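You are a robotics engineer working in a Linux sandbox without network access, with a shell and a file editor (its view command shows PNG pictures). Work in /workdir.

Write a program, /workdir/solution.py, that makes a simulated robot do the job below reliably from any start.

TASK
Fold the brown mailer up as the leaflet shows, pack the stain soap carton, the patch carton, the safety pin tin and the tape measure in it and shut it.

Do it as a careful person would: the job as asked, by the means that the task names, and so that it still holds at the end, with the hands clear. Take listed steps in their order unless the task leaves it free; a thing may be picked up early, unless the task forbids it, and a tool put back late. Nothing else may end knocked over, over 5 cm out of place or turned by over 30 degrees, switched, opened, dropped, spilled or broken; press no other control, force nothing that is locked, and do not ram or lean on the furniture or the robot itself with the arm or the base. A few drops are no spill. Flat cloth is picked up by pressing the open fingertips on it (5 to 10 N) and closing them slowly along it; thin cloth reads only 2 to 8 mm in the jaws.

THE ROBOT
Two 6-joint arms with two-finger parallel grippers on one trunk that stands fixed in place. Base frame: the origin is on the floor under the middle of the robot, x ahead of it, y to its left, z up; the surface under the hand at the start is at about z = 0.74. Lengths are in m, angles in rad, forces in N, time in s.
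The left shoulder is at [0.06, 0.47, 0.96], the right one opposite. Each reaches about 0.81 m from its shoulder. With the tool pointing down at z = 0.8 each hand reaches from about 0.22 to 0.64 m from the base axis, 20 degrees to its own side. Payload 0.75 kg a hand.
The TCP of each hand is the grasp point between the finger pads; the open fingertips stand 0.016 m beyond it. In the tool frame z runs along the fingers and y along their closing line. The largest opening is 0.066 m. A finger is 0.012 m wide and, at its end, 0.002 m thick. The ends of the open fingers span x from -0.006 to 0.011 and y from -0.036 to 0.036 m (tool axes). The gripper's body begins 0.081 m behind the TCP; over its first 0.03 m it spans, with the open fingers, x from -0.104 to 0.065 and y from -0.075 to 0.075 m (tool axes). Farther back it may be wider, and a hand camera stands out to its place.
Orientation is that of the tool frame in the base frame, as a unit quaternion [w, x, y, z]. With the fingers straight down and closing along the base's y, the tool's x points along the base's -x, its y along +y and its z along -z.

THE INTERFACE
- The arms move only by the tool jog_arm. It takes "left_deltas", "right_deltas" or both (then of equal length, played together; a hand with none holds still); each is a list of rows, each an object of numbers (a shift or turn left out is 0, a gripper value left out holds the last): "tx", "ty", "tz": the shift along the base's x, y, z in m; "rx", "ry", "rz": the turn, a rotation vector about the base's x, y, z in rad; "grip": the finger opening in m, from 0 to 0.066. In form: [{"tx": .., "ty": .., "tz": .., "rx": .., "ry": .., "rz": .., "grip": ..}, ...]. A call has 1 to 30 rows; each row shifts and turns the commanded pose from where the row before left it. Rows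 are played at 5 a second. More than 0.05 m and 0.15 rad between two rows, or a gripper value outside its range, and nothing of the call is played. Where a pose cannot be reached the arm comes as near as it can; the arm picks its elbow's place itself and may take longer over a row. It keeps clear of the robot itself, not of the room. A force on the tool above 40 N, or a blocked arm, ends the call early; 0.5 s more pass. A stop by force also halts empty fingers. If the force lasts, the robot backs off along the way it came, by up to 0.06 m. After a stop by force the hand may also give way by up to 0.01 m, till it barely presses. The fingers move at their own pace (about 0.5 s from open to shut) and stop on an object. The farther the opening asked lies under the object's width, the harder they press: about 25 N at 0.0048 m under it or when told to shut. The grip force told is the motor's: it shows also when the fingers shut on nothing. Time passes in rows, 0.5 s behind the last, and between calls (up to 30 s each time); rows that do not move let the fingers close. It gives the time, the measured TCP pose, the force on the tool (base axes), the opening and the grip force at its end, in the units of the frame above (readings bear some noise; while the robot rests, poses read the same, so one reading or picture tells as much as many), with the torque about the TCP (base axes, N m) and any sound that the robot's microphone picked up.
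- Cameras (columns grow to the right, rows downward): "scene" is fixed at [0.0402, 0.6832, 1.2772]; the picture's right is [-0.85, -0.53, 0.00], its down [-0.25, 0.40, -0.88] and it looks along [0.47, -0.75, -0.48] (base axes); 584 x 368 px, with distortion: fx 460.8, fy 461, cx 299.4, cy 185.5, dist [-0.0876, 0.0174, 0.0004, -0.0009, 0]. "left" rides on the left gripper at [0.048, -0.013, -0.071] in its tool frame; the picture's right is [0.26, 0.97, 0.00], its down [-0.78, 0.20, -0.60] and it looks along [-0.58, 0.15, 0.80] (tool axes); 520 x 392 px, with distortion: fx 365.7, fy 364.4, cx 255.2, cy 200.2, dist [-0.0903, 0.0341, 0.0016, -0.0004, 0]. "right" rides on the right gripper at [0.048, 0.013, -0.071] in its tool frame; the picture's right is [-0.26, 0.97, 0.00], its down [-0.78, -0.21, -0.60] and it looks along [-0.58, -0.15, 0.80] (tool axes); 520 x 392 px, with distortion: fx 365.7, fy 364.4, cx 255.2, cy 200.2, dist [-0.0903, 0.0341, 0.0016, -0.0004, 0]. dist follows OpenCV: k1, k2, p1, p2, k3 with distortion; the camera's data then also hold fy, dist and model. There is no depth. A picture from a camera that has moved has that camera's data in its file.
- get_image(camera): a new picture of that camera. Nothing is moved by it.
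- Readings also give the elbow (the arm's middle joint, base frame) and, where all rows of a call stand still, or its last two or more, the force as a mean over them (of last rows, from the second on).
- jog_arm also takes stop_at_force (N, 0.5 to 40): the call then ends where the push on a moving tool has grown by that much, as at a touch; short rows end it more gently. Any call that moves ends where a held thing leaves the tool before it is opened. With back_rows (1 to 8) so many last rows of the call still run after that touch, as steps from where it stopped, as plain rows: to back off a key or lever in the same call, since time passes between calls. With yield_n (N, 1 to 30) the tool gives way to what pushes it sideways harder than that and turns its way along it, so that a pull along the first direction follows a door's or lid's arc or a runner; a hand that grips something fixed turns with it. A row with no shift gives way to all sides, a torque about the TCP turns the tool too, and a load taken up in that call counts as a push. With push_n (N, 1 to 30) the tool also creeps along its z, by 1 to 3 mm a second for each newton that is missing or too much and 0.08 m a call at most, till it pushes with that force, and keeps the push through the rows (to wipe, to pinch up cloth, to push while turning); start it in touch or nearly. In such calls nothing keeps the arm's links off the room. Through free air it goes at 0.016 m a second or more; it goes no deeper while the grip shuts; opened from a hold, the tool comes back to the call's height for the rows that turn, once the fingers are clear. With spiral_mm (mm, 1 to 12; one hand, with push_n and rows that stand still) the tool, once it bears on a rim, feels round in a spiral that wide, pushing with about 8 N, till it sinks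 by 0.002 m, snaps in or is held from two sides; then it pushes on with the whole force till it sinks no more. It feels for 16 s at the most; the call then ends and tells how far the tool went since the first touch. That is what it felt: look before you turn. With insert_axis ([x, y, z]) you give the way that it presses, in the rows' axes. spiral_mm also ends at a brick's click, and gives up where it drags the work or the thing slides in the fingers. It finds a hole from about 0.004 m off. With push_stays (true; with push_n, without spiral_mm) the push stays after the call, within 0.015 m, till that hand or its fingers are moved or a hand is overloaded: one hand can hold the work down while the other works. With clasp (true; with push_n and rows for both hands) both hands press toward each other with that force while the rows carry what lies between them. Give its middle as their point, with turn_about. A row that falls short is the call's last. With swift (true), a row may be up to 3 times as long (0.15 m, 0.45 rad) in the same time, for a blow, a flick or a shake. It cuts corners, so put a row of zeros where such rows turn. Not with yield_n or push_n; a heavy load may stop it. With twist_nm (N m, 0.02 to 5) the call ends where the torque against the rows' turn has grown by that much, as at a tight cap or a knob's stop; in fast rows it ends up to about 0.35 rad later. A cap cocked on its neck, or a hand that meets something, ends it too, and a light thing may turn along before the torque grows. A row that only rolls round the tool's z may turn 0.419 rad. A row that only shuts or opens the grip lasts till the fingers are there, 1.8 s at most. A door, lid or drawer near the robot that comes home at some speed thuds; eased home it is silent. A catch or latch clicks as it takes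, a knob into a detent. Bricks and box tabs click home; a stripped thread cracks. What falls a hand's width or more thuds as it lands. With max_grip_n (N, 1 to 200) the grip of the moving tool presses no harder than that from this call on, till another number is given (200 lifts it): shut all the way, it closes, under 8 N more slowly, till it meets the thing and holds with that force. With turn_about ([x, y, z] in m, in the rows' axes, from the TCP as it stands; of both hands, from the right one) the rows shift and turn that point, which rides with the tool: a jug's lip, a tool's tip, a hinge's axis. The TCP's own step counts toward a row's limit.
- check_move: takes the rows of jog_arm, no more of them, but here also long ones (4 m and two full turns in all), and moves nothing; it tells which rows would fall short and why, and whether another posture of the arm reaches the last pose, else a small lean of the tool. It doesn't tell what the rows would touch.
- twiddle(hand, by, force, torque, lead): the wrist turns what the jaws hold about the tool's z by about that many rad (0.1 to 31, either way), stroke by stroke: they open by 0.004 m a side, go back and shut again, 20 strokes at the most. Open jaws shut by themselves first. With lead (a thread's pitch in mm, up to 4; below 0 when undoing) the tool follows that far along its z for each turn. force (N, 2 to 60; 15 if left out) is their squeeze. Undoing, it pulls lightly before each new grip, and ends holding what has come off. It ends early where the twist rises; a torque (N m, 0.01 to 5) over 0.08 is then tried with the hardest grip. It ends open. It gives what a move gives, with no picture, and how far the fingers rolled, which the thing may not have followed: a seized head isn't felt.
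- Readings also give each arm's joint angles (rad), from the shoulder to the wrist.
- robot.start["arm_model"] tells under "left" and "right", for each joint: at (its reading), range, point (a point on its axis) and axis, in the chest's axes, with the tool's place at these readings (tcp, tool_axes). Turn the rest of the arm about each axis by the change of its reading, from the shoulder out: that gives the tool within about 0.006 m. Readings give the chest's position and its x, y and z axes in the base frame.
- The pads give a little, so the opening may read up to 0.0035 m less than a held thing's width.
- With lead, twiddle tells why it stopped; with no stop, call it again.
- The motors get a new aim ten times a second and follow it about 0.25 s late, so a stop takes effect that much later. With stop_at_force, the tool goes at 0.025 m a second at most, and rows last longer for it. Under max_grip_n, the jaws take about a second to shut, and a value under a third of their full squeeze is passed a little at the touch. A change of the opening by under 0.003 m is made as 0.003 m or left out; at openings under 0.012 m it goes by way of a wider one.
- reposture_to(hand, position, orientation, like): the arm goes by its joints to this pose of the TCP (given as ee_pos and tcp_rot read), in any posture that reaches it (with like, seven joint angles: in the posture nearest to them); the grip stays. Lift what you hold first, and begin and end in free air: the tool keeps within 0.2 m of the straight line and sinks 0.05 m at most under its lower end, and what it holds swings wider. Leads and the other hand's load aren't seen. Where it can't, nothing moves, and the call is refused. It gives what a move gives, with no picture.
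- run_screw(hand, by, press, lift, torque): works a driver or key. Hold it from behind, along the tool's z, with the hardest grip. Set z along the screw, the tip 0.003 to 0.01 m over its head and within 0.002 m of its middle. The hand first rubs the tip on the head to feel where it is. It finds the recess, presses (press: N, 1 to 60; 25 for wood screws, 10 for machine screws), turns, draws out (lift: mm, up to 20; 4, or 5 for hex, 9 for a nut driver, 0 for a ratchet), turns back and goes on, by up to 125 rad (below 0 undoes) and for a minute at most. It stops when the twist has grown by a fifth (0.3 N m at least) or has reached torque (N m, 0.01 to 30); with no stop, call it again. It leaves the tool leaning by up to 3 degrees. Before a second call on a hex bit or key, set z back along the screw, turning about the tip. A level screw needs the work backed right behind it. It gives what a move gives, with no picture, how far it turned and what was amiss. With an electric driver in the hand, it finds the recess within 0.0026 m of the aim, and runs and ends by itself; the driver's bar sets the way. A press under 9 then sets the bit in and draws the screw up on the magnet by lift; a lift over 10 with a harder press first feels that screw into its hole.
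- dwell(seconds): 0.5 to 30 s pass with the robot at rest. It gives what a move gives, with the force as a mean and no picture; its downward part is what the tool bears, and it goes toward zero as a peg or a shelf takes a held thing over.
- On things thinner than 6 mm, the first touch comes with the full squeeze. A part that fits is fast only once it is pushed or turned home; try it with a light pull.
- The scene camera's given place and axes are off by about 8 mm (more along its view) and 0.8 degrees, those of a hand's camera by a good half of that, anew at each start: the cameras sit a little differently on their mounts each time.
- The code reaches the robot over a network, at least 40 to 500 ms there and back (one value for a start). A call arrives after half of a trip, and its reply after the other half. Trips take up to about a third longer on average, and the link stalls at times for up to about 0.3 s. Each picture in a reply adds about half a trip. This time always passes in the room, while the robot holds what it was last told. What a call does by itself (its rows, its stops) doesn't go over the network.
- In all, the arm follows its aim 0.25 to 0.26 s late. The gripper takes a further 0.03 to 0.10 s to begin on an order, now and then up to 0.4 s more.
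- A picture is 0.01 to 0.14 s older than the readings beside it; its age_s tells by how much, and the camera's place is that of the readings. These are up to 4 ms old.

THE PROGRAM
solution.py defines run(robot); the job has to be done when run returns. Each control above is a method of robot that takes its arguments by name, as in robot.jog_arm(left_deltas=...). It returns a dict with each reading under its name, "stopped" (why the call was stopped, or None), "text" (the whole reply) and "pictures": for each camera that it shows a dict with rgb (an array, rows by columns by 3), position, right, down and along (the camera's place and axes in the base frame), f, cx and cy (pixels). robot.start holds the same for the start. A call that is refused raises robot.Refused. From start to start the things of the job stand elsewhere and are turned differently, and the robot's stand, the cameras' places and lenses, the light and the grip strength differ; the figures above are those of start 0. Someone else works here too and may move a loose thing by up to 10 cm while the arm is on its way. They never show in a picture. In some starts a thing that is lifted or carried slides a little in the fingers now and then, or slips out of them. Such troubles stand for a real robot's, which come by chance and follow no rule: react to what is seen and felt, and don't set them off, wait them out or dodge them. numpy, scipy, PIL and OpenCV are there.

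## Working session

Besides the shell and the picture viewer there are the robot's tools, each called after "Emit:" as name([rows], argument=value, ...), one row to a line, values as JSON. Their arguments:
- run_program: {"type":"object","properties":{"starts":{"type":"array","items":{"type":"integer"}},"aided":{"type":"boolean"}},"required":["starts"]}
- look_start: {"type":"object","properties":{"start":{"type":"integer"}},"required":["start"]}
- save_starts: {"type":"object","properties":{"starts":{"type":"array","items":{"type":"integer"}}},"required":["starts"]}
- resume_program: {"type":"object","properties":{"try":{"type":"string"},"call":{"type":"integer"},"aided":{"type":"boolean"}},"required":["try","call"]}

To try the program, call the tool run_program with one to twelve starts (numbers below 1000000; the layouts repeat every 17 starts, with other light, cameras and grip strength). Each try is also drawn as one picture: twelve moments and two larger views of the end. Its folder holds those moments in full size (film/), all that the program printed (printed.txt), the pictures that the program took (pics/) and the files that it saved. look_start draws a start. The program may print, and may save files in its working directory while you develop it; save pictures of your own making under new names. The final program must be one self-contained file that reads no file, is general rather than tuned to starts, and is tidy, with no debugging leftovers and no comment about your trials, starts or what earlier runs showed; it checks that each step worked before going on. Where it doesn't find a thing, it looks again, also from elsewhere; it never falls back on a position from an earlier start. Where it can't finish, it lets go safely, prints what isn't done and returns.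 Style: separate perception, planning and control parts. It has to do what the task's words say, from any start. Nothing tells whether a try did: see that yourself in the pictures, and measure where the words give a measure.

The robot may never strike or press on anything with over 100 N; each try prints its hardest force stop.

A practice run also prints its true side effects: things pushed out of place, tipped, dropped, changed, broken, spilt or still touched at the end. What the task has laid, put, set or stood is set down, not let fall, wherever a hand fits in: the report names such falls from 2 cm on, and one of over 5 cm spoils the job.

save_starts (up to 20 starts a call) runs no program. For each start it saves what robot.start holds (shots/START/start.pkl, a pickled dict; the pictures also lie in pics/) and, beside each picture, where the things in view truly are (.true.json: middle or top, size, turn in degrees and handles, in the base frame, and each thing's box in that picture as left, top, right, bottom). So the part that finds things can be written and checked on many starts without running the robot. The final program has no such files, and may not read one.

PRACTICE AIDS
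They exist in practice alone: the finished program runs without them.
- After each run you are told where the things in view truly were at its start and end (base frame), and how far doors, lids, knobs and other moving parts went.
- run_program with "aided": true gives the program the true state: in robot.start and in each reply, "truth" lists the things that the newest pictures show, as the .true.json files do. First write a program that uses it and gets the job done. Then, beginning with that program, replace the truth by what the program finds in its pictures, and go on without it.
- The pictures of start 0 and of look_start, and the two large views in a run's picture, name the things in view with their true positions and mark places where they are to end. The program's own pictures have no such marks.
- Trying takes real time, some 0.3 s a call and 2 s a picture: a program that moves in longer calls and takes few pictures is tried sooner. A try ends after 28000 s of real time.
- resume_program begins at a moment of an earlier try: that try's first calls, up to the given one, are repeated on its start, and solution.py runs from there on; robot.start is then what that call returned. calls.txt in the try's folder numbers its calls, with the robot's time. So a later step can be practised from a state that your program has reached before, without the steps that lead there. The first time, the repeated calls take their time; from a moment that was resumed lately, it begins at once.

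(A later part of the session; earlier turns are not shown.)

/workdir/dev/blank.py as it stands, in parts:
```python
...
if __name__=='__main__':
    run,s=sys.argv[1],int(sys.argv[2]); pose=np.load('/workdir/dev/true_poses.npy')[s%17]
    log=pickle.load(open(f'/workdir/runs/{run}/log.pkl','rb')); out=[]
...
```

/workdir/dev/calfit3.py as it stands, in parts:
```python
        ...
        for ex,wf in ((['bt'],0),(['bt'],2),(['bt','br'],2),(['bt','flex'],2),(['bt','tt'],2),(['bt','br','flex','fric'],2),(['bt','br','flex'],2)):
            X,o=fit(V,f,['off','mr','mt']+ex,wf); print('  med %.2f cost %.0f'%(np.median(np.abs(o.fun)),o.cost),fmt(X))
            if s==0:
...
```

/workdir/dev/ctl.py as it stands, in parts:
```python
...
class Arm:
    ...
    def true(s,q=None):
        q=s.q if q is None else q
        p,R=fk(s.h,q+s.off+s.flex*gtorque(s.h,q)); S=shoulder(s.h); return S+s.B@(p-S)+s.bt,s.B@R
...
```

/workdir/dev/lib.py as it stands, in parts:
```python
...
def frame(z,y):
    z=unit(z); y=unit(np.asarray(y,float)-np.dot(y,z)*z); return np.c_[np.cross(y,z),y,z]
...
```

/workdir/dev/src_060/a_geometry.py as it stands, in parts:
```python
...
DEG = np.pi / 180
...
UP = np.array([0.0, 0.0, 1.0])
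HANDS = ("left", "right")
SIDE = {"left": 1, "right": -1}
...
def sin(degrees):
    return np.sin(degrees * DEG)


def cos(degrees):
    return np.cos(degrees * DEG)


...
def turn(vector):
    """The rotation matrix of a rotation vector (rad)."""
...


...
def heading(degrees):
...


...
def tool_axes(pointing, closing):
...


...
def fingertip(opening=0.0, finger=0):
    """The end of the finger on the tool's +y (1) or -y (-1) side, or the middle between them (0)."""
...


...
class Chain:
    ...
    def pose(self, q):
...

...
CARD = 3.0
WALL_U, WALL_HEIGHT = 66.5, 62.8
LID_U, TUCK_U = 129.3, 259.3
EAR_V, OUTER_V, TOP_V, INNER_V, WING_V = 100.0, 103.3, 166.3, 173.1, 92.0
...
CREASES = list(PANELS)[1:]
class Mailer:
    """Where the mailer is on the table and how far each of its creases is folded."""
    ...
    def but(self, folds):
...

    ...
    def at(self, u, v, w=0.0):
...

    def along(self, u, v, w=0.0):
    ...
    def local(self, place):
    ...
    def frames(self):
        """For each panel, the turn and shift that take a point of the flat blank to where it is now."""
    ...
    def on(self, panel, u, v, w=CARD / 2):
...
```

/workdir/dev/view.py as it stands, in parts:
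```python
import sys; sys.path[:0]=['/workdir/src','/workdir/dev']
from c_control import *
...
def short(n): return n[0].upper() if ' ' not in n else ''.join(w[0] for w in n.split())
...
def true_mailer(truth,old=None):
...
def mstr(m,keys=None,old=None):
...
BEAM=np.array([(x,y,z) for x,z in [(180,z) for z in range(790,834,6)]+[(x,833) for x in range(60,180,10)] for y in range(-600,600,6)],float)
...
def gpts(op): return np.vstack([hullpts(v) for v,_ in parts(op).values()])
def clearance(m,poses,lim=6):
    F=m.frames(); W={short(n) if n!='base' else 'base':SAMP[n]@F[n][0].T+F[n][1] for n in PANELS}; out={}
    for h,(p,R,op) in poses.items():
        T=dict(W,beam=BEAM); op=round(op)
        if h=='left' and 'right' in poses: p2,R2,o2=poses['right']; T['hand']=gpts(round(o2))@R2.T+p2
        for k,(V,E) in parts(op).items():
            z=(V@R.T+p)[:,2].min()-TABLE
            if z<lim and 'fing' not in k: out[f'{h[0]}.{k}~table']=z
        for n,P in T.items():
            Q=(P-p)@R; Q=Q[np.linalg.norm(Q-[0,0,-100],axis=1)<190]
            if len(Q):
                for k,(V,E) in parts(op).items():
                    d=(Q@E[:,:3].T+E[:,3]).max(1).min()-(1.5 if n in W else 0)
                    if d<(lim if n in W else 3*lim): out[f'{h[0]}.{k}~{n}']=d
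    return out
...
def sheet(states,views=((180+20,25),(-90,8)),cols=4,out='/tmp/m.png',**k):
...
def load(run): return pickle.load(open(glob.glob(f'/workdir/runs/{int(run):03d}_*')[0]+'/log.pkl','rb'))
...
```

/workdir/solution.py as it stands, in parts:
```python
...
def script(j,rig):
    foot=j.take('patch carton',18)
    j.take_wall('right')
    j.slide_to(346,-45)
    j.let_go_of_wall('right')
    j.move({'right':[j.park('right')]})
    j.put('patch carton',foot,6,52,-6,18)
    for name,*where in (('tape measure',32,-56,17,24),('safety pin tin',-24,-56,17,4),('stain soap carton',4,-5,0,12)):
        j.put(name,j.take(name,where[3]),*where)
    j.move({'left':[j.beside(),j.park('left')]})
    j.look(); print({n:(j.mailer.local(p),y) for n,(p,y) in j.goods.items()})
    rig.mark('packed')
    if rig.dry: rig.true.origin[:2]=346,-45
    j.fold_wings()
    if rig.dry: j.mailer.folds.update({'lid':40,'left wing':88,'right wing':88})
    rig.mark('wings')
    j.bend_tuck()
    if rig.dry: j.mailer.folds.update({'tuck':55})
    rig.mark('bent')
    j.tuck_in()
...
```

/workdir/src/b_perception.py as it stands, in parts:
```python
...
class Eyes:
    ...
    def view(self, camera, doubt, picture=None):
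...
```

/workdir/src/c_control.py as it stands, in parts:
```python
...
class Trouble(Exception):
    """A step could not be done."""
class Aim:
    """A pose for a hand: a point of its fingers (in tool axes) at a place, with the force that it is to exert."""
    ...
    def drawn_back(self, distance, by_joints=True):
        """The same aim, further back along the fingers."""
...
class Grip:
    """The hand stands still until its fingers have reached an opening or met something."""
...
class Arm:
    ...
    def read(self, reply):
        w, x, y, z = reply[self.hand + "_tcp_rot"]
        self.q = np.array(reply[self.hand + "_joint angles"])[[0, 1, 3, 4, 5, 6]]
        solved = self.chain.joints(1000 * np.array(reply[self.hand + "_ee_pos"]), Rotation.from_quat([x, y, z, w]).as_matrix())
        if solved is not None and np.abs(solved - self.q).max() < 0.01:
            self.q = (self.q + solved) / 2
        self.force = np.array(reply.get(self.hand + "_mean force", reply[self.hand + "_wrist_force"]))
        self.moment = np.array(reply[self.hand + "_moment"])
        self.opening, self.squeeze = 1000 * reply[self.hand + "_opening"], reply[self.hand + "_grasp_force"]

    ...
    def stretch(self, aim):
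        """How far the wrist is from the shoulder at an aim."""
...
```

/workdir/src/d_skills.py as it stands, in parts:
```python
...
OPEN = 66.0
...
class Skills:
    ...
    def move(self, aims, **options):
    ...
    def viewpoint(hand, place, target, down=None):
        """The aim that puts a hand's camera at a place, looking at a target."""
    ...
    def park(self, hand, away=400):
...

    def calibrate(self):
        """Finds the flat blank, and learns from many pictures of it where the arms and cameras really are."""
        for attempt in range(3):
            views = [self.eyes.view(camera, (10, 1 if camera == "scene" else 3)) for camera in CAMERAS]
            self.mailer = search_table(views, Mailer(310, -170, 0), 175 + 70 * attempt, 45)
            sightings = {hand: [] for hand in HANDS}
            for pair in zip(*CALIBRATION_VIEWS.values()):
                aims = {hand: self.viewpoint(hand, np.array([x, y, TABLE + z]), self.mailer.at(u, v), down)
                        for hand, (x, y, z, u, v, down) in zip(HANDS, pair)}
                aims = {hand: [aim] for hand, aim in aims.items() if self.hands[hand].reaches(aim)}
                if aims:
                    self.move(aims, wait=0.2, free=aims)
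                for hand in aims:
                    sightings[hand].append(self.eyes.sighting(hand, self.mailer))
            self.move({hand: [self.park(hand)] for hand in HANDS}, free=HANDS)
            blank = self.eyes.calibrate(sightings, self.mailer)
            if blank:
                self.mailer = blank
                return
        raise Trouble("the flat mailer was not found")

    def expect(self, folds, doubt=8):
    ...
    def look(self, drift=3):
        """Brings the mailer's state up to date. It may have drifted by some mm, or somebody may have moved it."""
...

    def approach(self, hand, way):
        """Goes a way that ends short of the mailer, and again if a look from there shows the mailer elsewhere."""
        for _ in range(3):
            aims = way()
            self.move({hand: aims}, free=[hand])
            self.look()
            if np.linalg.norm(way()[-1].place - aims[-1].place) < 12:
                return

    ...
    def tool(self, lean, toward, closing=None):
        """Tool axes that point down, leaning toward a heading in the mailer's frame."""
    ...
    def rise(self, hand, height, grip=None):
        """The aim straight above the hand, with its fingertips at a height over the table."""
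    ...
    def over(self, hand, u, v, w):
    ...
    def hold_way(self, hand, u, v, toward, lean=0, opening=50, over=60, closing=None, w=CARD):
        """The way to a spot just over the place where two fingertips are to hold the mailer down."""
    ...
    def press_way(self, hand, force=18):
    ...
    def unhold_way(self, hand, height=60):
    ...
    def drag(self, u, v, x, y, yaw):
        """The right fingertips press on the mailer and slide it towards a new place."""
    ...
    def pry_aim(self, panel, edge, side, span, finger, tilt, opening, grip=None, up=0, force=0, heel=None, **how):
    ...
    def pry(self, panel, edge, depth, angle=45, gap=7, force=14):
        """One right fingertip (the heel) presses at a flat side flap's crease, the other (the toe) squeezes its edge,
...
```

```bash
cd /workdir && cat > src/e_steps.py <<'E'
from d_skills import *


# =====================================================================================================
# Planning, second part: the steps of the job.
# =====================================================================================================

WING_EDGE = (210, -147)


class Job(Skills):
    def __init__(self, robot):
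        super().__init__(robot)
        self.goods, self.board_edge, self.lane, self.packed = {}, None, None, []

    # ----- the goods' whereabouts

    def survey(self):
        self.move({"left": [self.viewpoint("left", self.mailer.origin + (-10, 350, 340), self.mailer.origin + (90, 350, 0), 0)]}, free=["left"])
        self.goods = self.see_goods()
        self.board_edge = min(place[1] for place, _ in self.goods.values()) - 43
        self.lane = min(-200, self.board_edge - 264)

    # ----- back and front wall

    def wing_pinch(self, back, wing, away=0, grip=None, tilt=0, lid=None, **how):
        """The right hand's aim with the right wing between its fingers, for given folds of the back wall and
        the wing, and with the base tilted about the front crease."""
        state = self.mailer.but({"back": back, "lid": min(back, 8) if lid is None else lid, "right wing": wing})
        axes, pivot, swing = state.frames()["right wing"][0], state.at(-WALL_U, 0), turn(state.along(0, -tilt * DEG))
        place = pivot + swing @ (state.on("right wing", 210, -129 - away) - pivot)
        return Aim(place, swing @ tool_axes(axes[:, 1], -axes[:, 2]), fingertip(), grip, **how)

    def bring_wing_in_reach(self):
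        for _ in range(4):
            if self.hands["right"].stretch(self.pry_aim("right wing", WING_EDGE, -1, 56, -1, 45, 54)) < 588:
                return
            x, y = self.mailer.origin[:2]
            self.drag(70, -10, np.clip(x, 250, 320), max(y - 110, self.lane - 20), -4)

    def take_wing(self):
        self.bring_wing_in_reach()
        self.pry("right wing", WING_EDGE, 55)
        self.approach("right", lambda: [self.rise("right", 110), self.wing_pinch(0, 42, 45, 56, by_joints=True)])
        self.move({"right": [self.wing_pinch(0, 42, 16), self.wing_pinch(0, 42, pace=10), Grip(0)]}, max_grip_n=200)

    def raise_lid(self):
        """With the wing in its fingers, the right hand brings the blank into the lane and lifts the lid."""
        self.mailer = Mailer(max(self.mailer.origin[0], 295), self.lane, 0, self.mailer.folds)
        self.move({"right": [self.wing_pinch(0, 42)]}, pace=20)
        self.expect({"right wing": 42})
        self.look(6)
        self.move({"left": self.hold_way("left", -10, 60, -70) + self.press_way("left")})
        self.move({"right": [self.wing_pinch(*folds) for folds in ((10, 36), (25, 28), (40, 20), (60, 10), (82, 0))]}, pace=30, wait=1)
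        self.move({"right": [self.wing_pinch(62, 5), self.wing_pinch(40, 10, lid=3)]}, pace=30)
        self.move({"left": self.unhold_way("left")}, free=["left"])
        self.mailer = Mailer(388, self.lane, 0, self.mailer.folds)
        self.move({"right": [self.wing_pinch(40, 10, lid=3)]}, pace=20)
        self.expect({"back": 40, "lid": 3, "right wing": 10}, 5)
        self.look(6)

    def crease_front_wall(self):
        self.move({"left": self.hold_way("left", -105, 40, -90, opening=20) + self.press_way("left")})
        self.move({"right": [self.wing_pinch(42, 10 - tilt / 5, tilt=tilt, lid=5) for tilt in (10, 20, 30, 40, 52)]}, pace=30, wait=1)
        self.move({"right": [self.wing_pinch(40, 10 - tilt / 5, tilt=tilt, lid=3) for tilt in (40, 26)]}, pace=30)
        self.move({"left": self.unhold_way("left", 90)}, free=["left"])
        self.move({"right": [self.wing_pinch(38, 10 - tilt / 5, tilt=tilt, lid=2) for tilt in (13, 0)]}, pace=30)
        self.expect({"front": 20, "back": 38}, 6)
        self.look(5)

    def overfold_back_wall(self):
        self.move({"left": self.hold_way("left", 0, 158, -90, 38, OPEN, 90) + self.press_way("left")})
        self.move({"right": [self.wing_pinch(back, 10 - (back - 40) / 4.5) for back in np.linspace(50, 150, 8)]}, pace=30, wait=4.6)
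        self.move({"right": [self.wing_pinch(back, -8, lid=(back - 90) / 8) for back in (135, 120, 105, 90)]
                   + [Grip(40), self.wing_pinch(90, -8, 60, lid=0)]}, pace=30, free=["right"])
        self.move({"left": self.unhold_way("left", 80) + [self.park("left")], "right": [self.over("right", -35, -200, 100)]}, free=HANDS)
        self.expect({"back": 84, "lid": 3, "right wing": 0}, 7)
        self.look(5)

    def pry_side_walls(self):
        self.pry("right inner", (-36, -234.2), 61)
        self.move({"right": [self.over("right", -45, -100, 100), self.over("right", -45, 100, 100)]})
        self.pry("left inner", (-36, 234.2), 61)

    def overfold_front_wall(self):
        def aim(fold, reach, lean, opening, forward=0, up=0, **how):
            axes = self.tool(lean, 0, 0)
            edge = self.mailer.but({"front": fold}).on("front", -WALL_U - reach, -28, 0)
            return Aim(edge + self.mailer.along(forward, 0, up), axes, fingertip(opening, -1), opening, **how)

        def on_edge(fold, forward, **how):
            return aim(fold, WALL_HEIGHT, 10, 58, forward + 2.5, -15, **how)
        self.move({"right": [self.over("right", -60, -28, 90)]})
        self.approach("right", lambda: [aim(self.mailer.folds["front"], WALL_HEIGHT, 10, 58, -10, 50, by_joints=True)])
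        start, push = self.mailer.folds["front"], self.mailer.along(3, 0, 0)
        self.move({"right": [on_edge(start, -9)], "left": self.hold_way("left", 37, 80, -66, 34, 26, 70) + self.press_way("left")}, free=["right"])
        self.move({"right": [on_edge(fold, 1, pace=10, push=push) for fold in (start, 35, 50)] + [on_edge(70, 1, push=push)]
                   + [aim(fold, 50, 10, opening, push=push) for fold, opening in ((90, 58), (110, 58), (142, 40))]}, pace=16, wait=2.6)
        self.move({"right": [aim(120, 56, 10, 40), aim(100, 62, 10, 40, up=10), aim(90, 62, 10, 40, -10, 35)]}, pace=20, free=["right"])
        self.expect({"front": 76}, 10)

    # ----- ears and side walls

    def fold_ears(self, hand):
        s = SIDE[hand]
        self.move({hand: [Aim(self.mailer.at(-30, s * 230, 110), self.tool(40, -s * 90), fingertip(), OPEN, by_joints=True)]}, free=[hand])
        self.look()
        for wall, end in (("back", 1), ("front", -1)):
            ear = f"{hand} {wall} ear"

            def aim(fold, off=0, up=0, force=0, reach=42, **how):
                axes, origin = self.mailer.but({ear: fold}).frames()[ear]
                place = origin + axes @ (end * (WALL_U + 36), s * (EAR_V + reach), -2 - off)
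                slew = np.interp(fold, (0, 100, 160), (-6, -6, 16))
                return Aim(place + up * UP, self.tool(55, -s * (90 - end * slew)), fingertip(), 0, force * axes[:, 2], **how)
            self.move({hand: [aim(0, 18).drawn_back(90), aim(0, 18)]}, free=[hand])
            self.move({hand: [aim(fold, force=1.5) for fold in (0, 20, 40, 60, 75, 90, 110, 125, 140, 160)]}, pace=15, wait=2)
            self.move({hand: [aim(125, 4), aim(95, 8), aim(90, 30, 20), aim(90, 75, 70)]}, pace=30, free=[hand])
            self.expect({ear: 84})
            self.look()

    def fold_all_ears(self):
        self.move({"right": [self.rise("right", 130)]})
        self.fold_ears("right")
        self.move({"right": self.hold_way("right", 0, -150, 90, 25, 40) + self.press_way("right"), "left": self.unhold_way("left", 90)}, free=["left"])
        self.fold_ears("left")

    def square_walls(self):
        """The left fingers lie across the top edges of the left ears, press and close, which draws both walls upright."""
        def aim(opening, w, force=0, **how):
            return Aim(self.mailer.at(0, EAR_V - 16, w), self.tool(68, -90), (8, 0, 16), opening, -force * UP, **how)
        self.move({"left": [aim(OPEN, 85).drawn_back(70), aim(OPEN, 85), aim(OPEN, 74, pace=15)]}, free=["left"])
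        self.move({"left": [aim(OPEN, 64, 0, pace=6), aim(OPEN, 63, 5)]}, max_grip_n=200)
        self.move({"left": [aim(opening, np.interp(opening, (4, 30, OPEN), (46, 54, 63)), 7) for opening in np.linspace(60, 4, 9)] + [aim(4, 46, 12)]})
        self.holds["left"] = self.mailer.at(0, EAR_V - 16, 46), self.tool(68, -90)
        self.move({"right": self.unhold_way("right", 70)}, free=["right"])
        self.expect({"front": 89, "back": 89}, 4)

    def at_side(self, hand, inward, w, lean=0, opening=0, grip=None, finger=1, **how):
        """An aim at the hand's side wall: the inner (1) or outer (-1) finger's tip, inward of that wall's crease."""
        s = SIDE[hand]
        axes = turn(self.mailer.along(0, -15 * DEG)) @ self.tool(lean, -s * 90, 90)
        return Aim(self.mailer.at(-32, s * (OUTER_V - inward), w), axes, fingertip(opening, -s * finger), opening if grip is None else grip, **how)

    def on_inner_wall(self, hand, top, inner, reach, lean, spread, force=0, finger=1):
        """A fingertip on the inner wall. The outer finger pushes with the hand opened by spread; where the inner
        finger pushes, the outer one stays outside the wall by spread."""
        swing = top + inner
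        inward = 6.8 * sin(top) + reach * sin(swing) - 2 * cos(swing)
        w = 64.5 + 6.8 * cos(top) + reach * cos(swing) + 2 * sin(swing)
        push = self.mailer.along(0, -SIDE[hand] * force * cos(swing), -force * sin(swing))
        opening = min((inward + 2 + spread) / cos(lean), OPEN) if finger == 1 else spread
        return self.at_side(hand, inward, w, lean, opening, finger=finger, push=push)

    def under_side_wall(self, hand, fold, lean, force):
        push = self.mailer.along(0, -SIDE[hand] * force * sin(fold), force * cos(fold))
        return self.at_side(hand, -57 * cos(fold) - 2 * sin(fold), 1.5 + 57 * sin(fold) - 2 * cos(fold), lean, OPEN, finger=-1, push=push)

    def raise_side_wall(self, hand):
        """The outer finger's pad gets under the flap's edge, lifts it, and goes on in under the outer wall."""
        def aim(inward, w, lean, **how):
            return self.at_side(hand, inward, w, lean, OPEN, finger=-1, **how)

        def edge():
            _, v, w = self.mailer.local(self.mailer.on(f"{hand} inner", -32, SIDE[hand] * 234.2, 0))
            return OUTER_V - abs(v), w
        self.approach(hand, lambda: [self.rise(hand, 90), aim(edge()[0] - 8, 3, 36).drawn_back(70)])
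        self.move({hand: [aim(edge()[0] - 8, 3, 36)]}, free=[hand])
        touch = edge()[0] + 0.72 * (edge()[1] - 3)
        self.move({hand: [aim(touch + 2, 3, 36, pace=10), aim(touch + 10, 14, 39), aim(touch + 22, 20, 43), aim(-80, 14, 46), aim(-62, 8, 48)]
                   + [self.under_side_wall(hand, *stage) for stage in ((10, 48, 2), (20, 48, 4), (35, 48, 4), (50, 50, 3), (70, 50, 3), (88, 52, 3))]},
                  pace=14, max_grip_n=200)
        self.expect({f"{hand} outer": 87, f"{hand} front ear": 89, f"{hand} back ear": 89}, 4)
        self.expect({f"{hand} top": 3, f"{hand} inner": self.mailer.folds[f"{hand} inner"]}, 4)
        self.look()

    def roll_side_wall(self, hand):
        def aim(*where, **how):
            return self.at_side(hand, *where, **how)

        past_the_edge = (0, 15, 8, 56, OPEN, 2), (5, 25, 14, 60, OPEN, 3), (10, 28, 14, 65, OPEN, 3)
        top_strip = (0, 25, 14, 44, 16, 1.5), (12, 27, 14, 42, 14, 4), (25, 28, 14, 39, 12, 4), (45, 30, 14, 35, 8, 4), (65, 32, 14, 28, 5, 4), (85, 35, 15, 20, 3, 4)
        inner_wall = (85, 50, 25, 14, 2, 3), (85, 62, 36, 7, 2, 3), (85, 70, 46, 2, 2, 3)
        self.move({hand: [self.on_inner_wall(hand, *stage, finger=-1) for stage in past_the_edge]}, pace=20)
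        self.move({hand: [Grip(0), aim(-8, 106, 58), aim(-28, 88, 48), aim(-10, 85, 46)]}, pace=20)
        self.expect({f"{hand} outer": 80, f"{hand} top": 5, f"{hand} inner": 20})
        self.look()
        self.move({hand: [self.on_inner_wall(hand, *stage) for stage in top_strip]}, pace=20)
        self.move({hand: [self.on_inner_wall(hand, *stage) for stage in inner_wall] + [aim(30, 10, 0, 33, pace=6, push=-2 * UP)]}, pace=10, wait=0.2)
        self.expect({f"{hand} outer": 89, f"{hand} top": 75, f"{hand} inner": 80}, 2)
        self.look()
        return self.latch_side_wall(hand)

    def latch_side_wall(self, hand):
        """A low pinch draws the inner wall's foot over the floor to its slots. Lighter fingers that slide down pull the tabs in."""
        def pinch(w, force=0, **how):
            return self.at_side(hand, 8.3, w, 0, 10, 0, push=-force * UP, **how)

        self.move({hand: [self.at_side(hand, opening - 1.5, w, -2, opening) for opening, w in ((27, 11), (22, 12), (17, 13), (13, 14))]
                   + [pinch(14), Grip(0)]}, max_grip_n=200)
        self.expect({f"{hand} outer": 89.6, f"{hand} top": 81, f"{hand} inner": 98, "front": 89.5, "back": 89.5}, 0.5)
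        self.look()
        for attempt in range(3):
            heard = self.move({hand: [pinch(14), pinch(13, 16), pinch(7, 19, pace=3)]}, max_grip_n=8)
            heard += self.move({hand: [pinch(10)]})
            if "click" in heard:
                return
            self.move({hand: [self.at_side(hand, 13, 10, 0, 16), self.at_side(hand, 13, 20, 0, 16, pace=6), pinch(20), Grip(0)]}, max_grip_n=200)
        raise Trouble(f"the {hand} wall's tabs did not click")

    def let_go_of_ears(self):
        place, axes = self.holds.pop("left")
        inward = self.mailer.along(0, -10)
        self.move({"left": [Aim(place + inward, axes, (8, 0, 16), push=-8 * UP, pace=5), Aim(place + inward + 12 * UP, axes, (8, 0, 16), pace=8),
                            Aim(place + 50 * UP, axes, (8, 0, 16)).drawn_back(60, False)]}, free=["left"])

    def slide_to(self, x, y, others=lambda: {}):
        """The right hand, pinching its side wall, slides the mailer to a new place."""
        self.mailer = Mailer(x, y, 0, self.mailer.folds)
        self.move({"right": [self.at_side("right", 8.3, 12, 0, 10, 0)]} | others(), pace=20, max_grip_n=200)
        self.look(4)

    def take_wall(self):
        self.approach("right", lambda: [self.at_side("right", 15, 95, 0, 24, by_joints=True)])
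        self.move({"right": [self.at_side("right", 15, 85, 0, 24), self.at_side("right", 15, 14, 0, 24, pace=25)]}, free=["right"])
        self.move({"right": [self.at_side("right", 8.3, 13, 0, 10, 0), Grip(0)]}, max_grip_n=200)

    def let_go_of_wall(self, hand):
        self.move({hand: [Grip(24), self.at_side(hand, 15, 40, 0, 24), self.at_side(hand, 15, 100, 0, 24)]}, free=[hand])

    def close_right_side(self):
        self.square_walls()
        self.raise_side_wall("right")
        self.roll_side_wall("right")
        self.let_go_of_ears()

    def close_left_side(self):
        self.slide_to(self.mailer.origin[0], min(self.lane, self.mailer.origin[1]))
        self.raise_side_wall("left")
        self.slide_to(375, min(-145, self.board_edge - 130), lambda: {"left": [self.under_side_wall("left", 88, 52, 3)]})
        self.roll_side_wall("left")
        self.let_go_of_wall("left")
        self.let_go_of_wall("right")

    # ----- packing

    def beside(self):
        return Aim(self.mailer.at(-40, 215, 120), self.tool(10, 0, -90), fingertip(), by_joints=True)

    def take(self, name, lean):
        """Lifts one of the goods. Gives the middle of its underside in the tool's frame."""
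        arm = self.hands["left"]

        def aim(up, grip=None, **how):
            place, yaw = self.goods[name]
            return Aim(place + up * UP, turn(heading(yaw - 90) * lean * DEG) @ tool_axes(-UP, heading(yaw - 90)), fingertip(), grip, **how)
        self.move({"left": [self.rise("left", 100), self.beside(), aim(80, OPEN, by_joints=True)]}, free=["left"])
        self.goods |= self.see_goods()
        self.move({"left": [aim(30)]}, free=["left"])
        self.see_goods()
        self.move({"left": [aim(9, pace=12), aim(9), Grip(0)]}, max_grip_n=7)
        tcp, held = arm.pose()
        self.move({"left": [aim(30, pace=15), aim(80), self.beside()]}, free=["left"])
        self.see_goods()
        return (self.goods.pop(name)[0] - tcp) @ held

    def put(self, name, foot, u, v, tilt, lean):
        """Sets the held thing down in the mailer. The hand tilts away from a side wall that is near, and where it
        has to tilt more to reach, it keeps farther from the left wall."""
        arm, width = self.hands["left"], GOODS[name][1]

        def aim(up, grip=None, **how):
            for slant in range(tilt, 40):
                axes = turn(self.mailer.along(-slant * DEG, 0)) @ turn(self.mailer.along(0, -lean * DEG)) @ self.tool(0, 0, -90)
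                place = self.mailer.at(u, min(v, 90 - width / 2 - 52 * np.tan((22 + slant) * DEG)), CARD + width / 2 * abs(sin(slant)))
                if arm.stretch(Aim(place, axes, foot)) < 584:
                    break
            return Aim(place + self.mailer.along(0, up * sin(slant) / 3, up), axes, foot, grip, **how)
        self.approach("left", lambda: [aim(95, by_joints=True)])
        self.move({"left": [aim(25, pace=25), aim(1, pace=10), aim(1)]}, wait=0.2)
        self.move({"left": [Grip(arm.opening + 5), aim(25, pace=12), aim(95)]}, free=["left"])

    def pack(self):
        for name, *slot in (("patch carton", 6, 52, -6, 18), ("tape measure", 32, -56, 17, 24),
                            ("safety pin tin", -24, -56, 17, 4), ("stain soap carton", 4, -5, 0, 12)):
            foot = self.take(name, slot[3])
            place = 346, min(-45, self.board_edge - 112)
            if np.linalg.norm(self.mailer.origin[:2] - place) > 15:
                self.take_wall()
                self.slide_to(*place)
                self.let_go_of_wall("right")
                self.move({"right": [self.park("right", 330)]}, free=["right"])
            self.put(name, foot, *slot)
        self.move({"left": [self.viewpoint("left", self.mailer.at(-40, 60, 260), self.mailer.at(0, -30), -90)]}, free=["left"])
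        self.see_goods()
        self.move({"left": [self.park("left", 300)]}, free=["left"])
        self.look()

    # ----- shutting

    def lid_at(self, lid, tuck=0):
        return self.mailer.but({"back": 90, "lid": lid, "tuck": tuck})

    def lid_slant(self):
        return self.mailer.folds["lid"] + self.mailer.folds["back"] - 90

    def on_wing(self, hand, lid, wing, grip, lean=22, **how):
        s = SIDE[hand]
        axes, origin = self.mailer.but({"back": np.interp(lid, (5, 20), (86, 90)), "lid": lid, f"{hand} wing": wing}).frames()[f"{hand} wing"]
        return Aim(origin + axes @ (LID_U + 92, s * (WING_V + 33), CARD / 2), axes @ tool_axes((-cos(lean), -s * sin(lean), 0), -s * UP), fingertip(), grip, **how)

    def off_wing(self, hand):
        s = SIDE[hand]
        return [Grip(14), self.on_wing(hand, 44, 91, 14, 18).drawn_back(50, False),
                Aim(self.mailer.at(-40, 190 * s, 180), self.tool(55, -s * 55), fingertip(), 44, by_joints=True)]

    def fold_wings(self):
        lid = self.lid_slant() + 4
        self.move({hand: [self.on_wing(hand, lid, 0, 40).drawn_back(55), self.on_wing(hand, lid, 0, 40, pace=25)] for hand in HANDS}, free=HANDS)
        self.move({hand: [Grip(0)] + [self.on_wing(hand, 2, wing, 0) for wing in (15, 35, 55, 75, 96)] for hand in HANDS}, pace=20, twist=0.11, max_grip_n=200)
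        self.expect({"lid": 0, "left wing": 95, "right wing": 95}, 4)
        self.look(4)
        self.move({hand: [self.on_wing(hand, lid, wing, 0, lean) for lid, wing, lean in ((12, 96, 22), (25, 94, 22), (44, 91, 18))] for hand in HANDS}, pace=15)
        self.expect({"lid": 39, "left wing": 89, "right wing": 89}, 4)

    def on_tuck(self, lid, tuck, grip, **how):
        axes, origin = self.lid_at(lid, tuck).frames()["tuck"]
        return Aim(origin + axes @ (TUCK_U + 29, -72, CARD / 2), axes @ tool_axes((-cos(76), sin(76), 0), -UP), fingertip(), grip, **how)

    def bend_tuck(self):
        """The right hand takes the tuck by its end, the left one holds the mailer down, and the tuck is turned over."""
        self.move({"right": self.off_wing("right")})
        self.approach("right", lambda: [self.on_tuck(self.lid_slant(), 0, 44).drawn_back(60)])
        lid = self.lid_slant()
        self.move({"right": [self.on_tuck(lid, 0, 44).drawn_back(28, False), self.on_tuck(lid, 0, 44, pace=15), Grip(0)]}, max_grip_n=200)
        self.move({"left": self.off_wing("left")}, free=["left"])
        self.look()
        self.move({"left": self.hold_way("left", -22, 98, -90, 36, OPEN, closing=180, w=68)}, free=["left"])
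        self.move({"left": self.press_way("left", 20)})
        self.move({"right": [self.on_tuck(*folds, 0) for folds in ((50, 5), (60, 15), (56, 40), (50, 65), (45, 85), (42, 97))]}, pace=15, wait=1.6)
        self.move({"right": [self.on_tuck(42, 75, 0), self.on_tuck(42, 56, 0), Grip(30), self.on_tuck(42, 56, 30).drawn_back(50, False)]}, free=["right"])
        self.expect({"lid": 39, "tuck": 50}, 6)
        self.look()

    def over_lid(self, lean):
        """The right tool's axes for work on the tuck: it closes along u and leans towards the lid's hinge."""
        return turn(self.mailer.along(0, -lean * DEG)) @ self.tool(18, 90, 180)

    def round_tuck(self, lid, tuck, reach, off=0, force=0, **how):
        """The right hand's front fingertip on the tuck, reach from its crease. The hand leans so that the rear
        fingertip touches the lid once the tuck is folded in far enough."""
        span = 56
        axes = self.over_lid(lid - 88 + np.arcsin((reach + 2) * sin(max(tuck, 112)) / span) / DEG)
        touch = self.lid_at(lid, tuck).on("tuck", TUCK_U + reach, -5, 0)
        return Aim(touch - off * axes[:, 2], axes, fingertip(span, 1), span, -force * UP, **how)

    def tuck_in(self):
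        """One fingertip folds the tuck under while the other lowers the lid, and goes on to press it home."""
        self.approach("right", lambda: [self.rise("right", 230), self.round_tuck(self.lid_slant(), self.mailer.folds["tuck"], 40, 50, by_joints=True)])
        lid, tuck = self.lid_slant(), self.mailer.folds["tuck"]
        self.move({"right": [self.round_tuck(lid, tuck, 40, 10)]}, free=["right"])
        self.move({"right": [self.round_tuck(lid, fold, 40, force=2) for fold in (tuck, 70, 85, 100, 117)]}, pace=12)
        self.move({"right": [self.round_tuck(*stage, force=2) for stage in ((50, 119, 40), (60, 119, 40), (66, 116, 40), (72, 112, 38))]}, pace=11, twist=0.08)
        self.expect({"lid": 71, "tuck": 106}, 5)
        self.look()
        axes, origin = self.lid_at(70).frames()["lid"]
        reach = ((self.hands["right"].where(fingertip(56, -1)) - origin) @ axes)[0]

        def on_lid(lid, lean, force, opening=OPEN, up=0, **how):
            return Aim(self.lid_at(lid).on("lid", reach, -5, 0) + up * UP, self.over_lid(lean), fingertip(opening, -1), opening, -force * UP, **how)
        self.move({"right": [on_lid(72, 22, 3, 61), on_lid(74, 16, 4), on_lid(77, 2, 5), on_lid(83, -5, 6), on_lid(90, -6, 8), on_lid(90, -4, 16)]}, pace=8, twist=0.08, wait=1)
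        self.move({"right": [on_lid(90, -4, 0), on_lid(90, -4, 0, up=10, pace=5), on_lid(90, -4, 0, up=60)]}, free=["right"])
        self.move({"right": [self.park("right", 300)], "left": self.unhold_way("left") + [self.park("left", 300)]}, free=HANDS)
        self.expect({"lid": 90, "tuck": 89}, 4)
        self.look()

    def stages(self):
        return (self.calibrate, self.survey, self.take_wing, self.raise_lid, self.crease_front_wall, self.overfold_back_wall,
                self.pry_side_walls, self.overfold_front_wall, self.fold_all_ears, self.close_right_side, self.close_left_side,
                self.pack, self.fold_wings, self.bend_tuck, self.tuck_in)
E
python3 - <<'E'
p='/workdir/src/a_geometry.py'; s=open(p).read()
s+='''

# Length, width and height of the goods.
GOODS = {"patch carton": (80, 46, 17), "stain soap carton": (72, 44, 19), "safety pin tin": (50, 50, 18), "tape measure": (54, 50, 17)}
'''
open(p,'w').write(s)
E
cat > dev/rig.py <<'E'
import sys; sys.path[:0]=['/workdir/src','/workdir/dev']
from view import *
import copy,traceback,json,time
import d_skills,b_perception
TP=np.load('/workdir/dev/true_poses.npy')*[1e3,1e3,1/DEG]
BOARDS=[(415,190),(315,290),(365,240),(315,190),(365,140),(365,140),(365,140),(315,140),(415,190),(315,190),(365,90),(365,140),(315,190),(315,290),(365,140),(315,190),(365,140)]
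OFFS={'stain soap carton':(-62,42),'patch carton':(60,-42),'safety pin tin':(-62,-42),'tape measure':(62,42)}
def layout_goods(n): return {k:(np.r_[np.add(BOARDS[n],o),748.],0.) for k,o in OFFS.items()}
def item_pts(name,place,yaw):
    l,w,h=GOODS[name]; return place+np.array([(a*l/2,b*w/2,h) for a in np.linspace(-1,1,9) for b in np.linspace(-1,1,7) if 'carton' in name or a*a+b*b<=1.05])@turn(UP*yaw*DEG).T
class Dry:
    def __init__(s,n=0): s.n=n; s.start=pickle.load(open(f'/workdir/shots/{n}/start.pkl','rb')); s.time=0
    def jog_arm(s,**k):
        s.time+=0.9+0.2*max(len(v) for n,v in k.items() if 'deltas' in n); r={'text':'click','stopped':None,'time':s.time}
        for h,a in s.job.hands.arms.items():
            p,R=a.chain.pose(a.goal); q=a.goal; x,y,z,w=Rotation.from_matrix(R).as_quat(); g=[w_['grip'] for w_ in k.get(h+'_deltas',[]) if 'grip' in w_]
            r.update({h+'_ee_pos':p/1e3,h+'_tcp_rot':[w,x,y,z],h+'_joint angles':[q[0],q[1],0,*q[2:]],h+'_wrist_force':-a.push,h+'_opening':g[-1] if g else a.opening/1e3,h+'_grasp_force':0,h+'_moment':[0,0,0]})
        return r
    def get_image(s,camera): s.time+=0.3; return {'pictures':s.start['pictures']}
TRACE={h:[] for h in HANDS}
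_rows_to=Arm.rows_to
def rows_to(a,place,axes,grip):
    r=_rows_to(a,place,axes,grip)
    if grip is not None: a.asked=grip
    TRACE[a.hand]+=[(*a.pose(a.goal),max(getattr(a,'asked',66),3))]*len(r); return r
def swept(m,job,k,n0):
    n=max(len(v) for q,v in k.items() if 'deltas' in q); worst={}; T={}
    for h in HANDS: T[h]=TRACE[h][:n]; del TRACE[h][:n]
    bx_,by_=BOARDS[n0]; foot=bx_+315
    X={'goods':np.vstack([item_pts(g,*v) for g,v in job.goods.items()]+[[(0,0,0)]]),'leaflet':np.array([(foot+0.45*z,y,740+z) for z in range(0,260,10) for y in range(-400,200,15)])}
    for i in range(n):
        poses={h:T[h][min(i,len(T[h])-1)] if T[h] else (*job.hands[h].pose(),job.hands[h].opening) for h in HANDS}
        for c,d in clearance(m,poses,4,X).items():
            if 'fing' in c and d>-3 and c.split('~')[1] not in('beam','hand','leaflet'): continue
            if c not in worst or d<worst[c][0]: worst[c]=(d,i)
    return ' '.join(f'{c}:{d:.0f}@{i}' for c,(d,i) in worst.items())
def pack_pic(p): return dict(p,rgb=cv2.imencode('.png',p['rgb'],[cv2.IMWRITE_PNG_COMPRESSION,1])[1])
def unpack_pic(p): return dict(p,rgb=cv2.imdecode(p['rgb'],1))
class Rig:
    """logging proxy for the robot"""
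    def __init__(s,robot):
        s.robot=robot; s.start=robot.start; s.Refused=getattr(robot,'Refused',Exception); s.log=[{}]; s.raw=s.true=None; s.marks={}; s.dry=isinstance(robot,Dry); s.shown=None; s.time=0; s.items={}; s.gauge=None; s.out=open('/dev/null' if s.dry else 'trace.txt','w'); s.seen=set(); s.job=None
    def say(s,*a): print(*a,file=sys.stdout if s.dry else s.out,flush=True)
    def bind(s,job,run=None,mark=None):
        s.job=job
        if s.dry: s.robot.job=job
        if run:
            s.log=load(run); s.marks=s.log[0]['marks']; n,state,(s.raw,s.gauge,s.items)=s.marks[mark]; s.log=[{k:v for k,v in e.items() if k!='picture'} for e in s.log[:n+1]]
            for k,v in copy.deepcopy(state).items():
                if k=='arms':
                    for h,a in v.items(): job.hands[h].__dict__.update(a)
                elif k=='eyes': job.eyes.__dict__.update(v)
                else: setattr(job,k,v)
        s.take(s.start)
    def mine(s,p): return p if s.gauge is None else s.gauge[1].at(*s.gauge[0].local(p))
    def take(s,r):
        if 'truth' in r:
            s.raw=true_mailer(r['truth'],s.raw)
            if s.raw: s.seen|=s.raw.listed
            for t in r['truth']:
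                if 'mailer' not in t['name']: s.items[t['name']]=t
        if s.raw: s.true=Mailer(*s.mine(s.raw.origin)[:2],s.raw.yaw+(s.gauge[1].yaw-s.gauge[0].yaw if s.gauge else 0),s.raw.folds); s.true.tilt=s.raw.tilt
    def goods(s): return {n:(s.mine(np.array(t['centre'])*1e3-UP*t['size'][2]*500),(t['yaw']+(s.gauge[1].yaw-s.gauge[0].yaw)+45)%90-45) for n,t in s.items.items() if n in GOODS and 'centre' in t}
    def mark(s,name):
        j=s.job; state={k:v for k,v in j.__dict__.items() if k not in('hands','eyes','rig') and not callable(v)}; state['arms']={h:a.__dict__ for h,a in j.hands.arms.items()}
        state['eyes']={k:v for k,v in j.eyes.__dict__.items() if k not in('arms','robot','report') and not callable(v)}
        s.marks[name]=(len(s.log)-1,copy.deepcopy(state),(s.raw,s.gauge,dict(s.items))); s.say(f'== {name}: call {len(s.log)-1} t={s.time:.0f}',mstr(j.mailer))
    def where(s): return [f.name for f in traceback.extract_stack() if f.filename.split('/')[-1] in('d_skills.py','e_steps.py','solution.py') and f.name not in('move','look','approach','see_goods')][-1][:11]
    def jog_arm(s,**k):
        j=s.job; sweep=swept(j.mailer,j,k,s.robot.n) if s.dry else ''
        r=s.robot.jog_arm(**k); s.take(r); s.time=r["time"]; m=j.mailer; out=[]
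        for a in j.hands.arms.values(): a.read(r)
        s.log.append(dict(mailer=copy.deepcopy(s.true or m),poses={h:(*a.pose(),a.opening) for h,a in j.hands.arms.items()},time=r['time'],text=r['text'],cmd={h:(a.command,a.goal.copy(),a.q.copy()) for h,a in j.hands.arms.items()}))
        full=max(len(v) for q,v in k.items() if 'deltas' in q)==30
        for h,a in j.hands.arms.items():
            if h+'_deltas' in k or (h in j.holds and np.linalg.norm(a.pose()[0]-a.pose(a.goal)[0])>7):
                p,R=a.pose(); g=a.pose(a.goal)[0]; f=lambda v:','.join('%.0f'%x for x in v)
                out.append(f'{h[0].upper()} {f(m.local(p+R@fingertip()))}'+('' if s.dry else ('' if full else f' e{f((p-g)@m.axes)}')+f' F{f(a.force@m.axes)}')+f' o{a.opening:.0f}'+(f' g{a.squeeze:.0f}' if 1<a.squeeze<20 else ''))
        snd=[l for l in r['text'].split('\n') if 'heard' in l]
        if sweep or not s.dry: s.say(len(s.log)-1,s.where(),' | '.join(out),sweep,*snd,(r['stopped'] or '')[:110])
        return r
    def get_image(s,camera):
        r=s.robot.get_image(camera=camera); s.take(r); j=s.job
        s.log.append(dict({k:v for k,v in s.log[-1].items() if k in('poses','mailer','cmd')},picture=None if s.dry else pack_pic(r['pictures'][camera]),camera=camera,where=s.where(),arms={h:(a.q.copy(),a.opening) for h,a in j.hands.arms.items()},holds=list(j.holds),goods=s.goods() if s.gauge else None))
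        if s.true: s.log[-1]['mailer']=copy.deepcopy(s.true)
        return r
    def save(s):
        s.log[0]={'marks':s.marks}; pickle.dump(s.log,open('/tmp/dry.pkl' if s.dry else 'log.pkl','wb'))
def dstr(m,true,seen,lim=(1.5,0.8,2.5)):
    d=m.state-true.state; s=('d%.0f,%.0f,%.1f '%tuple(d[:3]) if np.abs(d[:2]).max()>lim[0] or abs(d[2])>lim[1] else '')
    return s+' '.join(f'd{short(k)}={x:.0f}' for k,x in zip(CREASES,d[3:]) if k in seen and abs(x)>lim[2])
def rigged(robot,Job,run=None,mark=None,until=None,crutch=False,script=None):
    rig=Rig(robot); job=Job(rig); rig.bind(job,run,mark); job.rig=rig; track=b_perception.track_mailer
    def tracked(views,prior,doubts):
        if rig.dry: return prior,doubts/2,(500,1.)
        m,d,ag=track(views,prior,doubts); seen,rig.seen=rig.seen,set(); e=rig.log[-1]; e.update(look=(prior,doubts,m,d,ag,seen)); note=''
        if rig.true:
            note=dstr(m,rig.true,seen)
            if crutch and dstr(m,rig.true,seen,(3,1.5,6)):
                note+=' CRUTCH'; m=Mailer(*rig.true.state[:3],m.folds|{k:rig.true.folds[k] for k in seen})
        rig.say(len(rig.log)-1,'  look',mstr(m,old=rig.shown),'[%d %.2f]'%ag,note); rig.shown=m
        return m,d,ag
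    d_skills.track_mailer=tracked
    if not hasattr(job,'see_goods') or rig.dry:
        def see_goods(*a,**k):
            if rig.dry: return job.goods or ({} if job.lane else layout_goods(robot.n))
            rig.get_image('left'); return {n:v for n,v in rig.goods().items() if job.lane is None or n in job.goods}
        job.see_goods=see_goods
    if rig.dry:
        Arm.rows_to=rows_to; job.eyes.sighting=lambda *a:None; job.eyes.calibrate=lambda *a:Mailer(*TP[robot.n]); job.eyes.view=lambda *a:None; d_skills.search_table=lambda *a:Mailer(*TP[robot.n])
    try:
        stages=list(job.stages()); names=[f.__name__ for f in stages]
        if script: script(job,rig)
        else:
          for f in stages[names.index(mark)+1 if mark else 0:names.index(until)+1 if until else None]:
            f()
            if f.__name__=='calibrate' and rig.raw:
                t=TP[np.argmin(np.abs(TP-rig.raw.state[:3]).sum(1))]; t=t if np.abs(t-rig.raw.state[:3]).max()<2 else rig.raw.state[:3]
                rig.gauge=Mailer(*t),copy.deepcopy(job.mailer); rig.take({}); rig.say('gauge',job.mailer.state[:3]-t,'cost %.0f'%job.eyes.report.cost)
            rig.mark(f.__name__)
        print('done')
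    except Exception: print('call',len(rig.log)-1,rig.where() if False else '',traceback.format_exc()[-(1500 if rig.dry else 300):])
    finally: rig.save()
E
python3 - <<'E'
p='/workdir/dev/view.py'; s=open(p).read()
s=s.replace("def clearance(m,poses,lim=6):","def clearance(m,poses,lim=6,extra={}):").replace("T=dict(W,beam=BEAM)","T=dict(W,beam=BEAM,**extra)").replace("if d<(lim if n in W else 3*lim)","if d<(lim if n in W or n=='goods' else 3*lim)")
open(p,'w').write(s)
E
cat > dev/dry.py <<'E'
import sys; sys.path[:0]=['/workdir','/workdir/dev']
from rig import *
from e_steps import Job
n=int(sys.argv[1]); rigged(Dry(n),Job)
if len(sys.argv)>2:
    L=pickle.load(open('/tmp/dry.pkl','rb')); views=eval(sys.argv[3]) if len(sys.argv)>3 else((200,30),(-80,10))
    sheet([(f'{i}',L[i]['mailer'],L[i]['poses']) for i in map(int,sys.argv[2].split(','))],views,cols=4,size=(380,320),scale=0.6)
E
time python3 dev/dry.py 0 2>&1 | cut -c1-190 | sed 's/ t=\([0-9]*\) .*/ t=\1/'
```

```text
== calibrate: call 14 t=55
== survey: call 15 t=58
== take_wing: call 26 t=90
== raise_lid: call 32 t=106
37 crease_fron R 174,-128,97 o0 r.fing-1~rw:-6@4 
== crease_front_wall: call 37 t=119
== overfold_back_wall: call 42 t=141
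47 pry R -36,-197,18 o43 r.d405~rw:1@8 r.d405~L:2@8 
48 pry R -36,-211,78 o66 r.d405~L:3@0 r.d405~rw:1@0 
49 pry_side_wa R -45,100,100 o66 r.d405~T:0@6 
54 pry R -36,197,18 o43 r.d405~lw:1@8 r.d405~L:2@8 
55 pry R -36,211,78 o66 r.d405~L:3@0 r.d405~lw:1@0 
== pry_side_walls: call 55 t=171
58 overfold_fr L 37,80,3 o26 | R -104,-28,12 o58 l.rail~lw:-2@9 
== overfold_front_wall: call 60 t=189
65 fold_ears R 53,-62,39 o0 r.fing+1~rbe:-4@1 r.fing-1~rbe:-4@2 r.rail~rw:-4@10 r.body~rw:2@10 
66 fold_ears R 28,-178,112 o0 r.rail~rw:0@0 
68 fold_ears R -58,-62,41 o0 r.fing-1~rfe:-3@1 
70 fold_all_ea L 11,138,93 o26 | R 0,-150,3 o40 l.rail~lw:0@2 
73 fold_ears L 53,62,39 o0 l.fing-1~lbe:-4@1 l.fing+1~lbe:-4@2 l.rail~lw:-4@10 l.body~lw:2@10 
74 fold_ears L 28,178,112 o0 l.rail~lw:0@0 
76 fold_ears L -58,62,41 o0 l.fing+1~lfe:-3@1 
== fold_all_ears: call 77 t=245
80 square_wall L -0,82,50 o4 l.fing-1~lfe:-5@5 l.fing+1~lbe:-4@9 
81 square_wall R 0,-183,73 o40 l.fing+1~lbe:-4@0 
84 raise_side_ R -39,-87,84 o66 r.fing-1~ri:-3@3 
87 roll_side_w R -31,-95,55 o27 r.fing+1~ri:-13@4 r.fing-1~ro:-4@5 
88 roll_side_w R -32,-90,10 o33 r.fing-1~ro:-7@8 r.cam~ri:2@8 r.rail~ri:-12@6 r.body~ri:-25@8 r.fing-1~rt:-7@8 r.fing-1~ri:-7@8 r.d405~ri:-4@8 
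89 latch_side_ R -32,-100,14 o0 r.fing+1~ri:-8@4 r.fing-1~ro:-3@4 
90 latch_side_ R -32,-100,7 o0 r.fing-1~ro:-3@4 r.fing+1~ri:-4@5 
91 latch_side_ R -32,-100,10 o0 r.fing-1~ro:-3@3 r.fing+1~ri:-4@0 
92 let_go_of_e L -0,138,123 o4 r.fing-1~ro:-4@0 r.fing+1~ri:-5@0 l.rail~lw:3@3 
== close_right_side: call 92 t=279
93 slide_to R -32,-100,12 o0 r.fing-1~ro:-3@0 r.fing+1~ri:-4@0 
94 raise_side_ L -52,254,76 o66 r.fing-1~ro:-4@0 r.fing-1~rt:-3@0 r.fing+1~ri:-5@0 
95 raise_side_ L -37,212,22 o66 r.fing-1~ro:-4@0 r.fing-1~rt:-3@0 r.fing+1~ri:-5@0 
96 raise_side_ L -39,87,84 o66 r.fing-1~ro:-4@0 r.fing-1~rt:-3@0 r.fing+1~ri:-5@0 
97 slide_to L -39,87,84 o66 | R -32,-100,12 o0 l.fing+1~lt:-8@0 l.fing+1~li:-9@0 l.d405~lw:0@0 l.fing+1~lfe:-3@1 l.fing+1~lo:-6@1 r.fing+1~rfe:-8@1 r.fing+1~ro:-12@1 r.fing+1~rt:-12@1 r.fing
98 roll_side_w L -40,81,112 o66 r.fing-1~ro:-4@0 r.fing-1~rt:-3@0 r.fing+1~ri:-5@0 l.fing+1~li:-3@3 
99 roll_side_w L -32,113,85 o0 l.fing-1~li:-3@0 l.fing+1~li:-3@0 r.fing-1~ro:-4@0 r.fing-1~rt:-3@0 r.fing+1~ri:-5@0 
100 roll_side_w L -31,95,55 o27 l.fing-1~li:-13@4 r.fing-1~ro:-4@0 r.fing-1~rt:-3@0 r.fing+1~ri:-5@0 l.fing+1~lo:-4@5 
101 roll_side_w L -32,90,10 o33 l.fing+1~lo:-7@8 l.cam~li:2@8 r.fing-1~ro:-4@0 r.fing-1~rt:-3@0 r.fing+1~ri:-5@0 l.rail~li:-12@6 l.body~li:-25@8 l.fing+1~lt:-7@8 l.fing+1~li:-7@8 l.d405~li:-
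102 latch_side_ L -32,100,14 o0 r.fing-1~ro:-4@0 r.fing-1~rt:-3@0 r.fing+1~ri:-5@0 l.fing-1~li:-8@4 l.fing+1~lo:-3@4 
103 latch_side_ L -32,100,7 o0 l.fing+1~lo:-3@2 l.fing-1~li:-4@5 r.fing-1~ro:-4@0 r.fing-1~rt:-3@0 r.fing+1~ri:-5@0 
104 latch_side_ L -32,100,10 o0 l.fing+1~lo:-3@1 l.fing-1~li:-4@0 r.fing-1~ro:-4@0 r.fing-1~rt:-3@0 r.fing+1~ri:-5@0 
105 let_go_of_w L -32,100,100 o24 r.fing-1~ro:-4@0 r.fing-1~rt:-3@0 r.fing+1~ri:-5@0 
== close_left_side: call 106 t=310
113 take_wall R -32,-100,13 o0 r.fing-1~ro:-3@0 r.fing+1~ri:-4@0 
114 slide_to R -32,-100,12 o0 r.d405~rw:-2@1 r.fing+1~rfe:-9@4 r.fing+1~ro:-11@4 r.fing+1~rt:-12@4 r.fing+1~ri:-9@4 r.fing-1~ro:-3@5 
116 pack R -27,-271,223 o66 r.d405~T:3@2 
call 140  Traceback (most recent call last):
  File "/workdir/dev/rig.py", line 116, in rigged
    f()
    ~^^
  File "/workdir/src/e_steps.py", line 294, in pack
    self.move({"left": [self.viewpoint("left", self.mailer.at(-40, 60, 260), self.mailer.at(0, -30), -90)]}, free=["left"])
    ~~~~~~~~~^^^^^^^^^^^^^^^^^^^^^^^^^^^^^^^^^^^^^^^^^^^^^^^^^^^^^^^^^^^^^^^^^^^^^^^^^^^^^^^^^^^^^^^^^^^^^^^^^^^^^^^^^^^^^^
  File "/workdir/src/d_skills.py", line 29, in move
    return self.hands.move(aims, **options)
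           ~~~~~~~~~~~~~~~^^^^^^^^^^^^^^^^^
  File "/workdir/src/c_control.py", line 183, in move
    counts = {hand: self.arms[hand].steps(way[stage], pace, twist) for hand, way in aims.items() if stage < len(way)}
                    ~~~~~~~~~~~~~~~~~~~~~^^^^^^^^^^^^^^^^^^^^^^^^^
  File "/workdir/src/c_control.py", line 132, in steps
    joints = np.abs(self.readings_for(aim.place, aim.axes) - self.goal).max() if aim.by_joints else 0
                    ~~~~~~~~~~~~~~~~~^^^^^^^^^^^^^^^^^^^^^
  File "/workdir/src/c_control.py", line 97, in readings_for
    raise Trouble(f"the {self.hand} hand cannot reach {np.round(place)}")
c_control.Trouble: the left hand cannot reach [318. -11. 918.]

real	0m8.149s
user	0m8.085s
sys	0m0.087s
```

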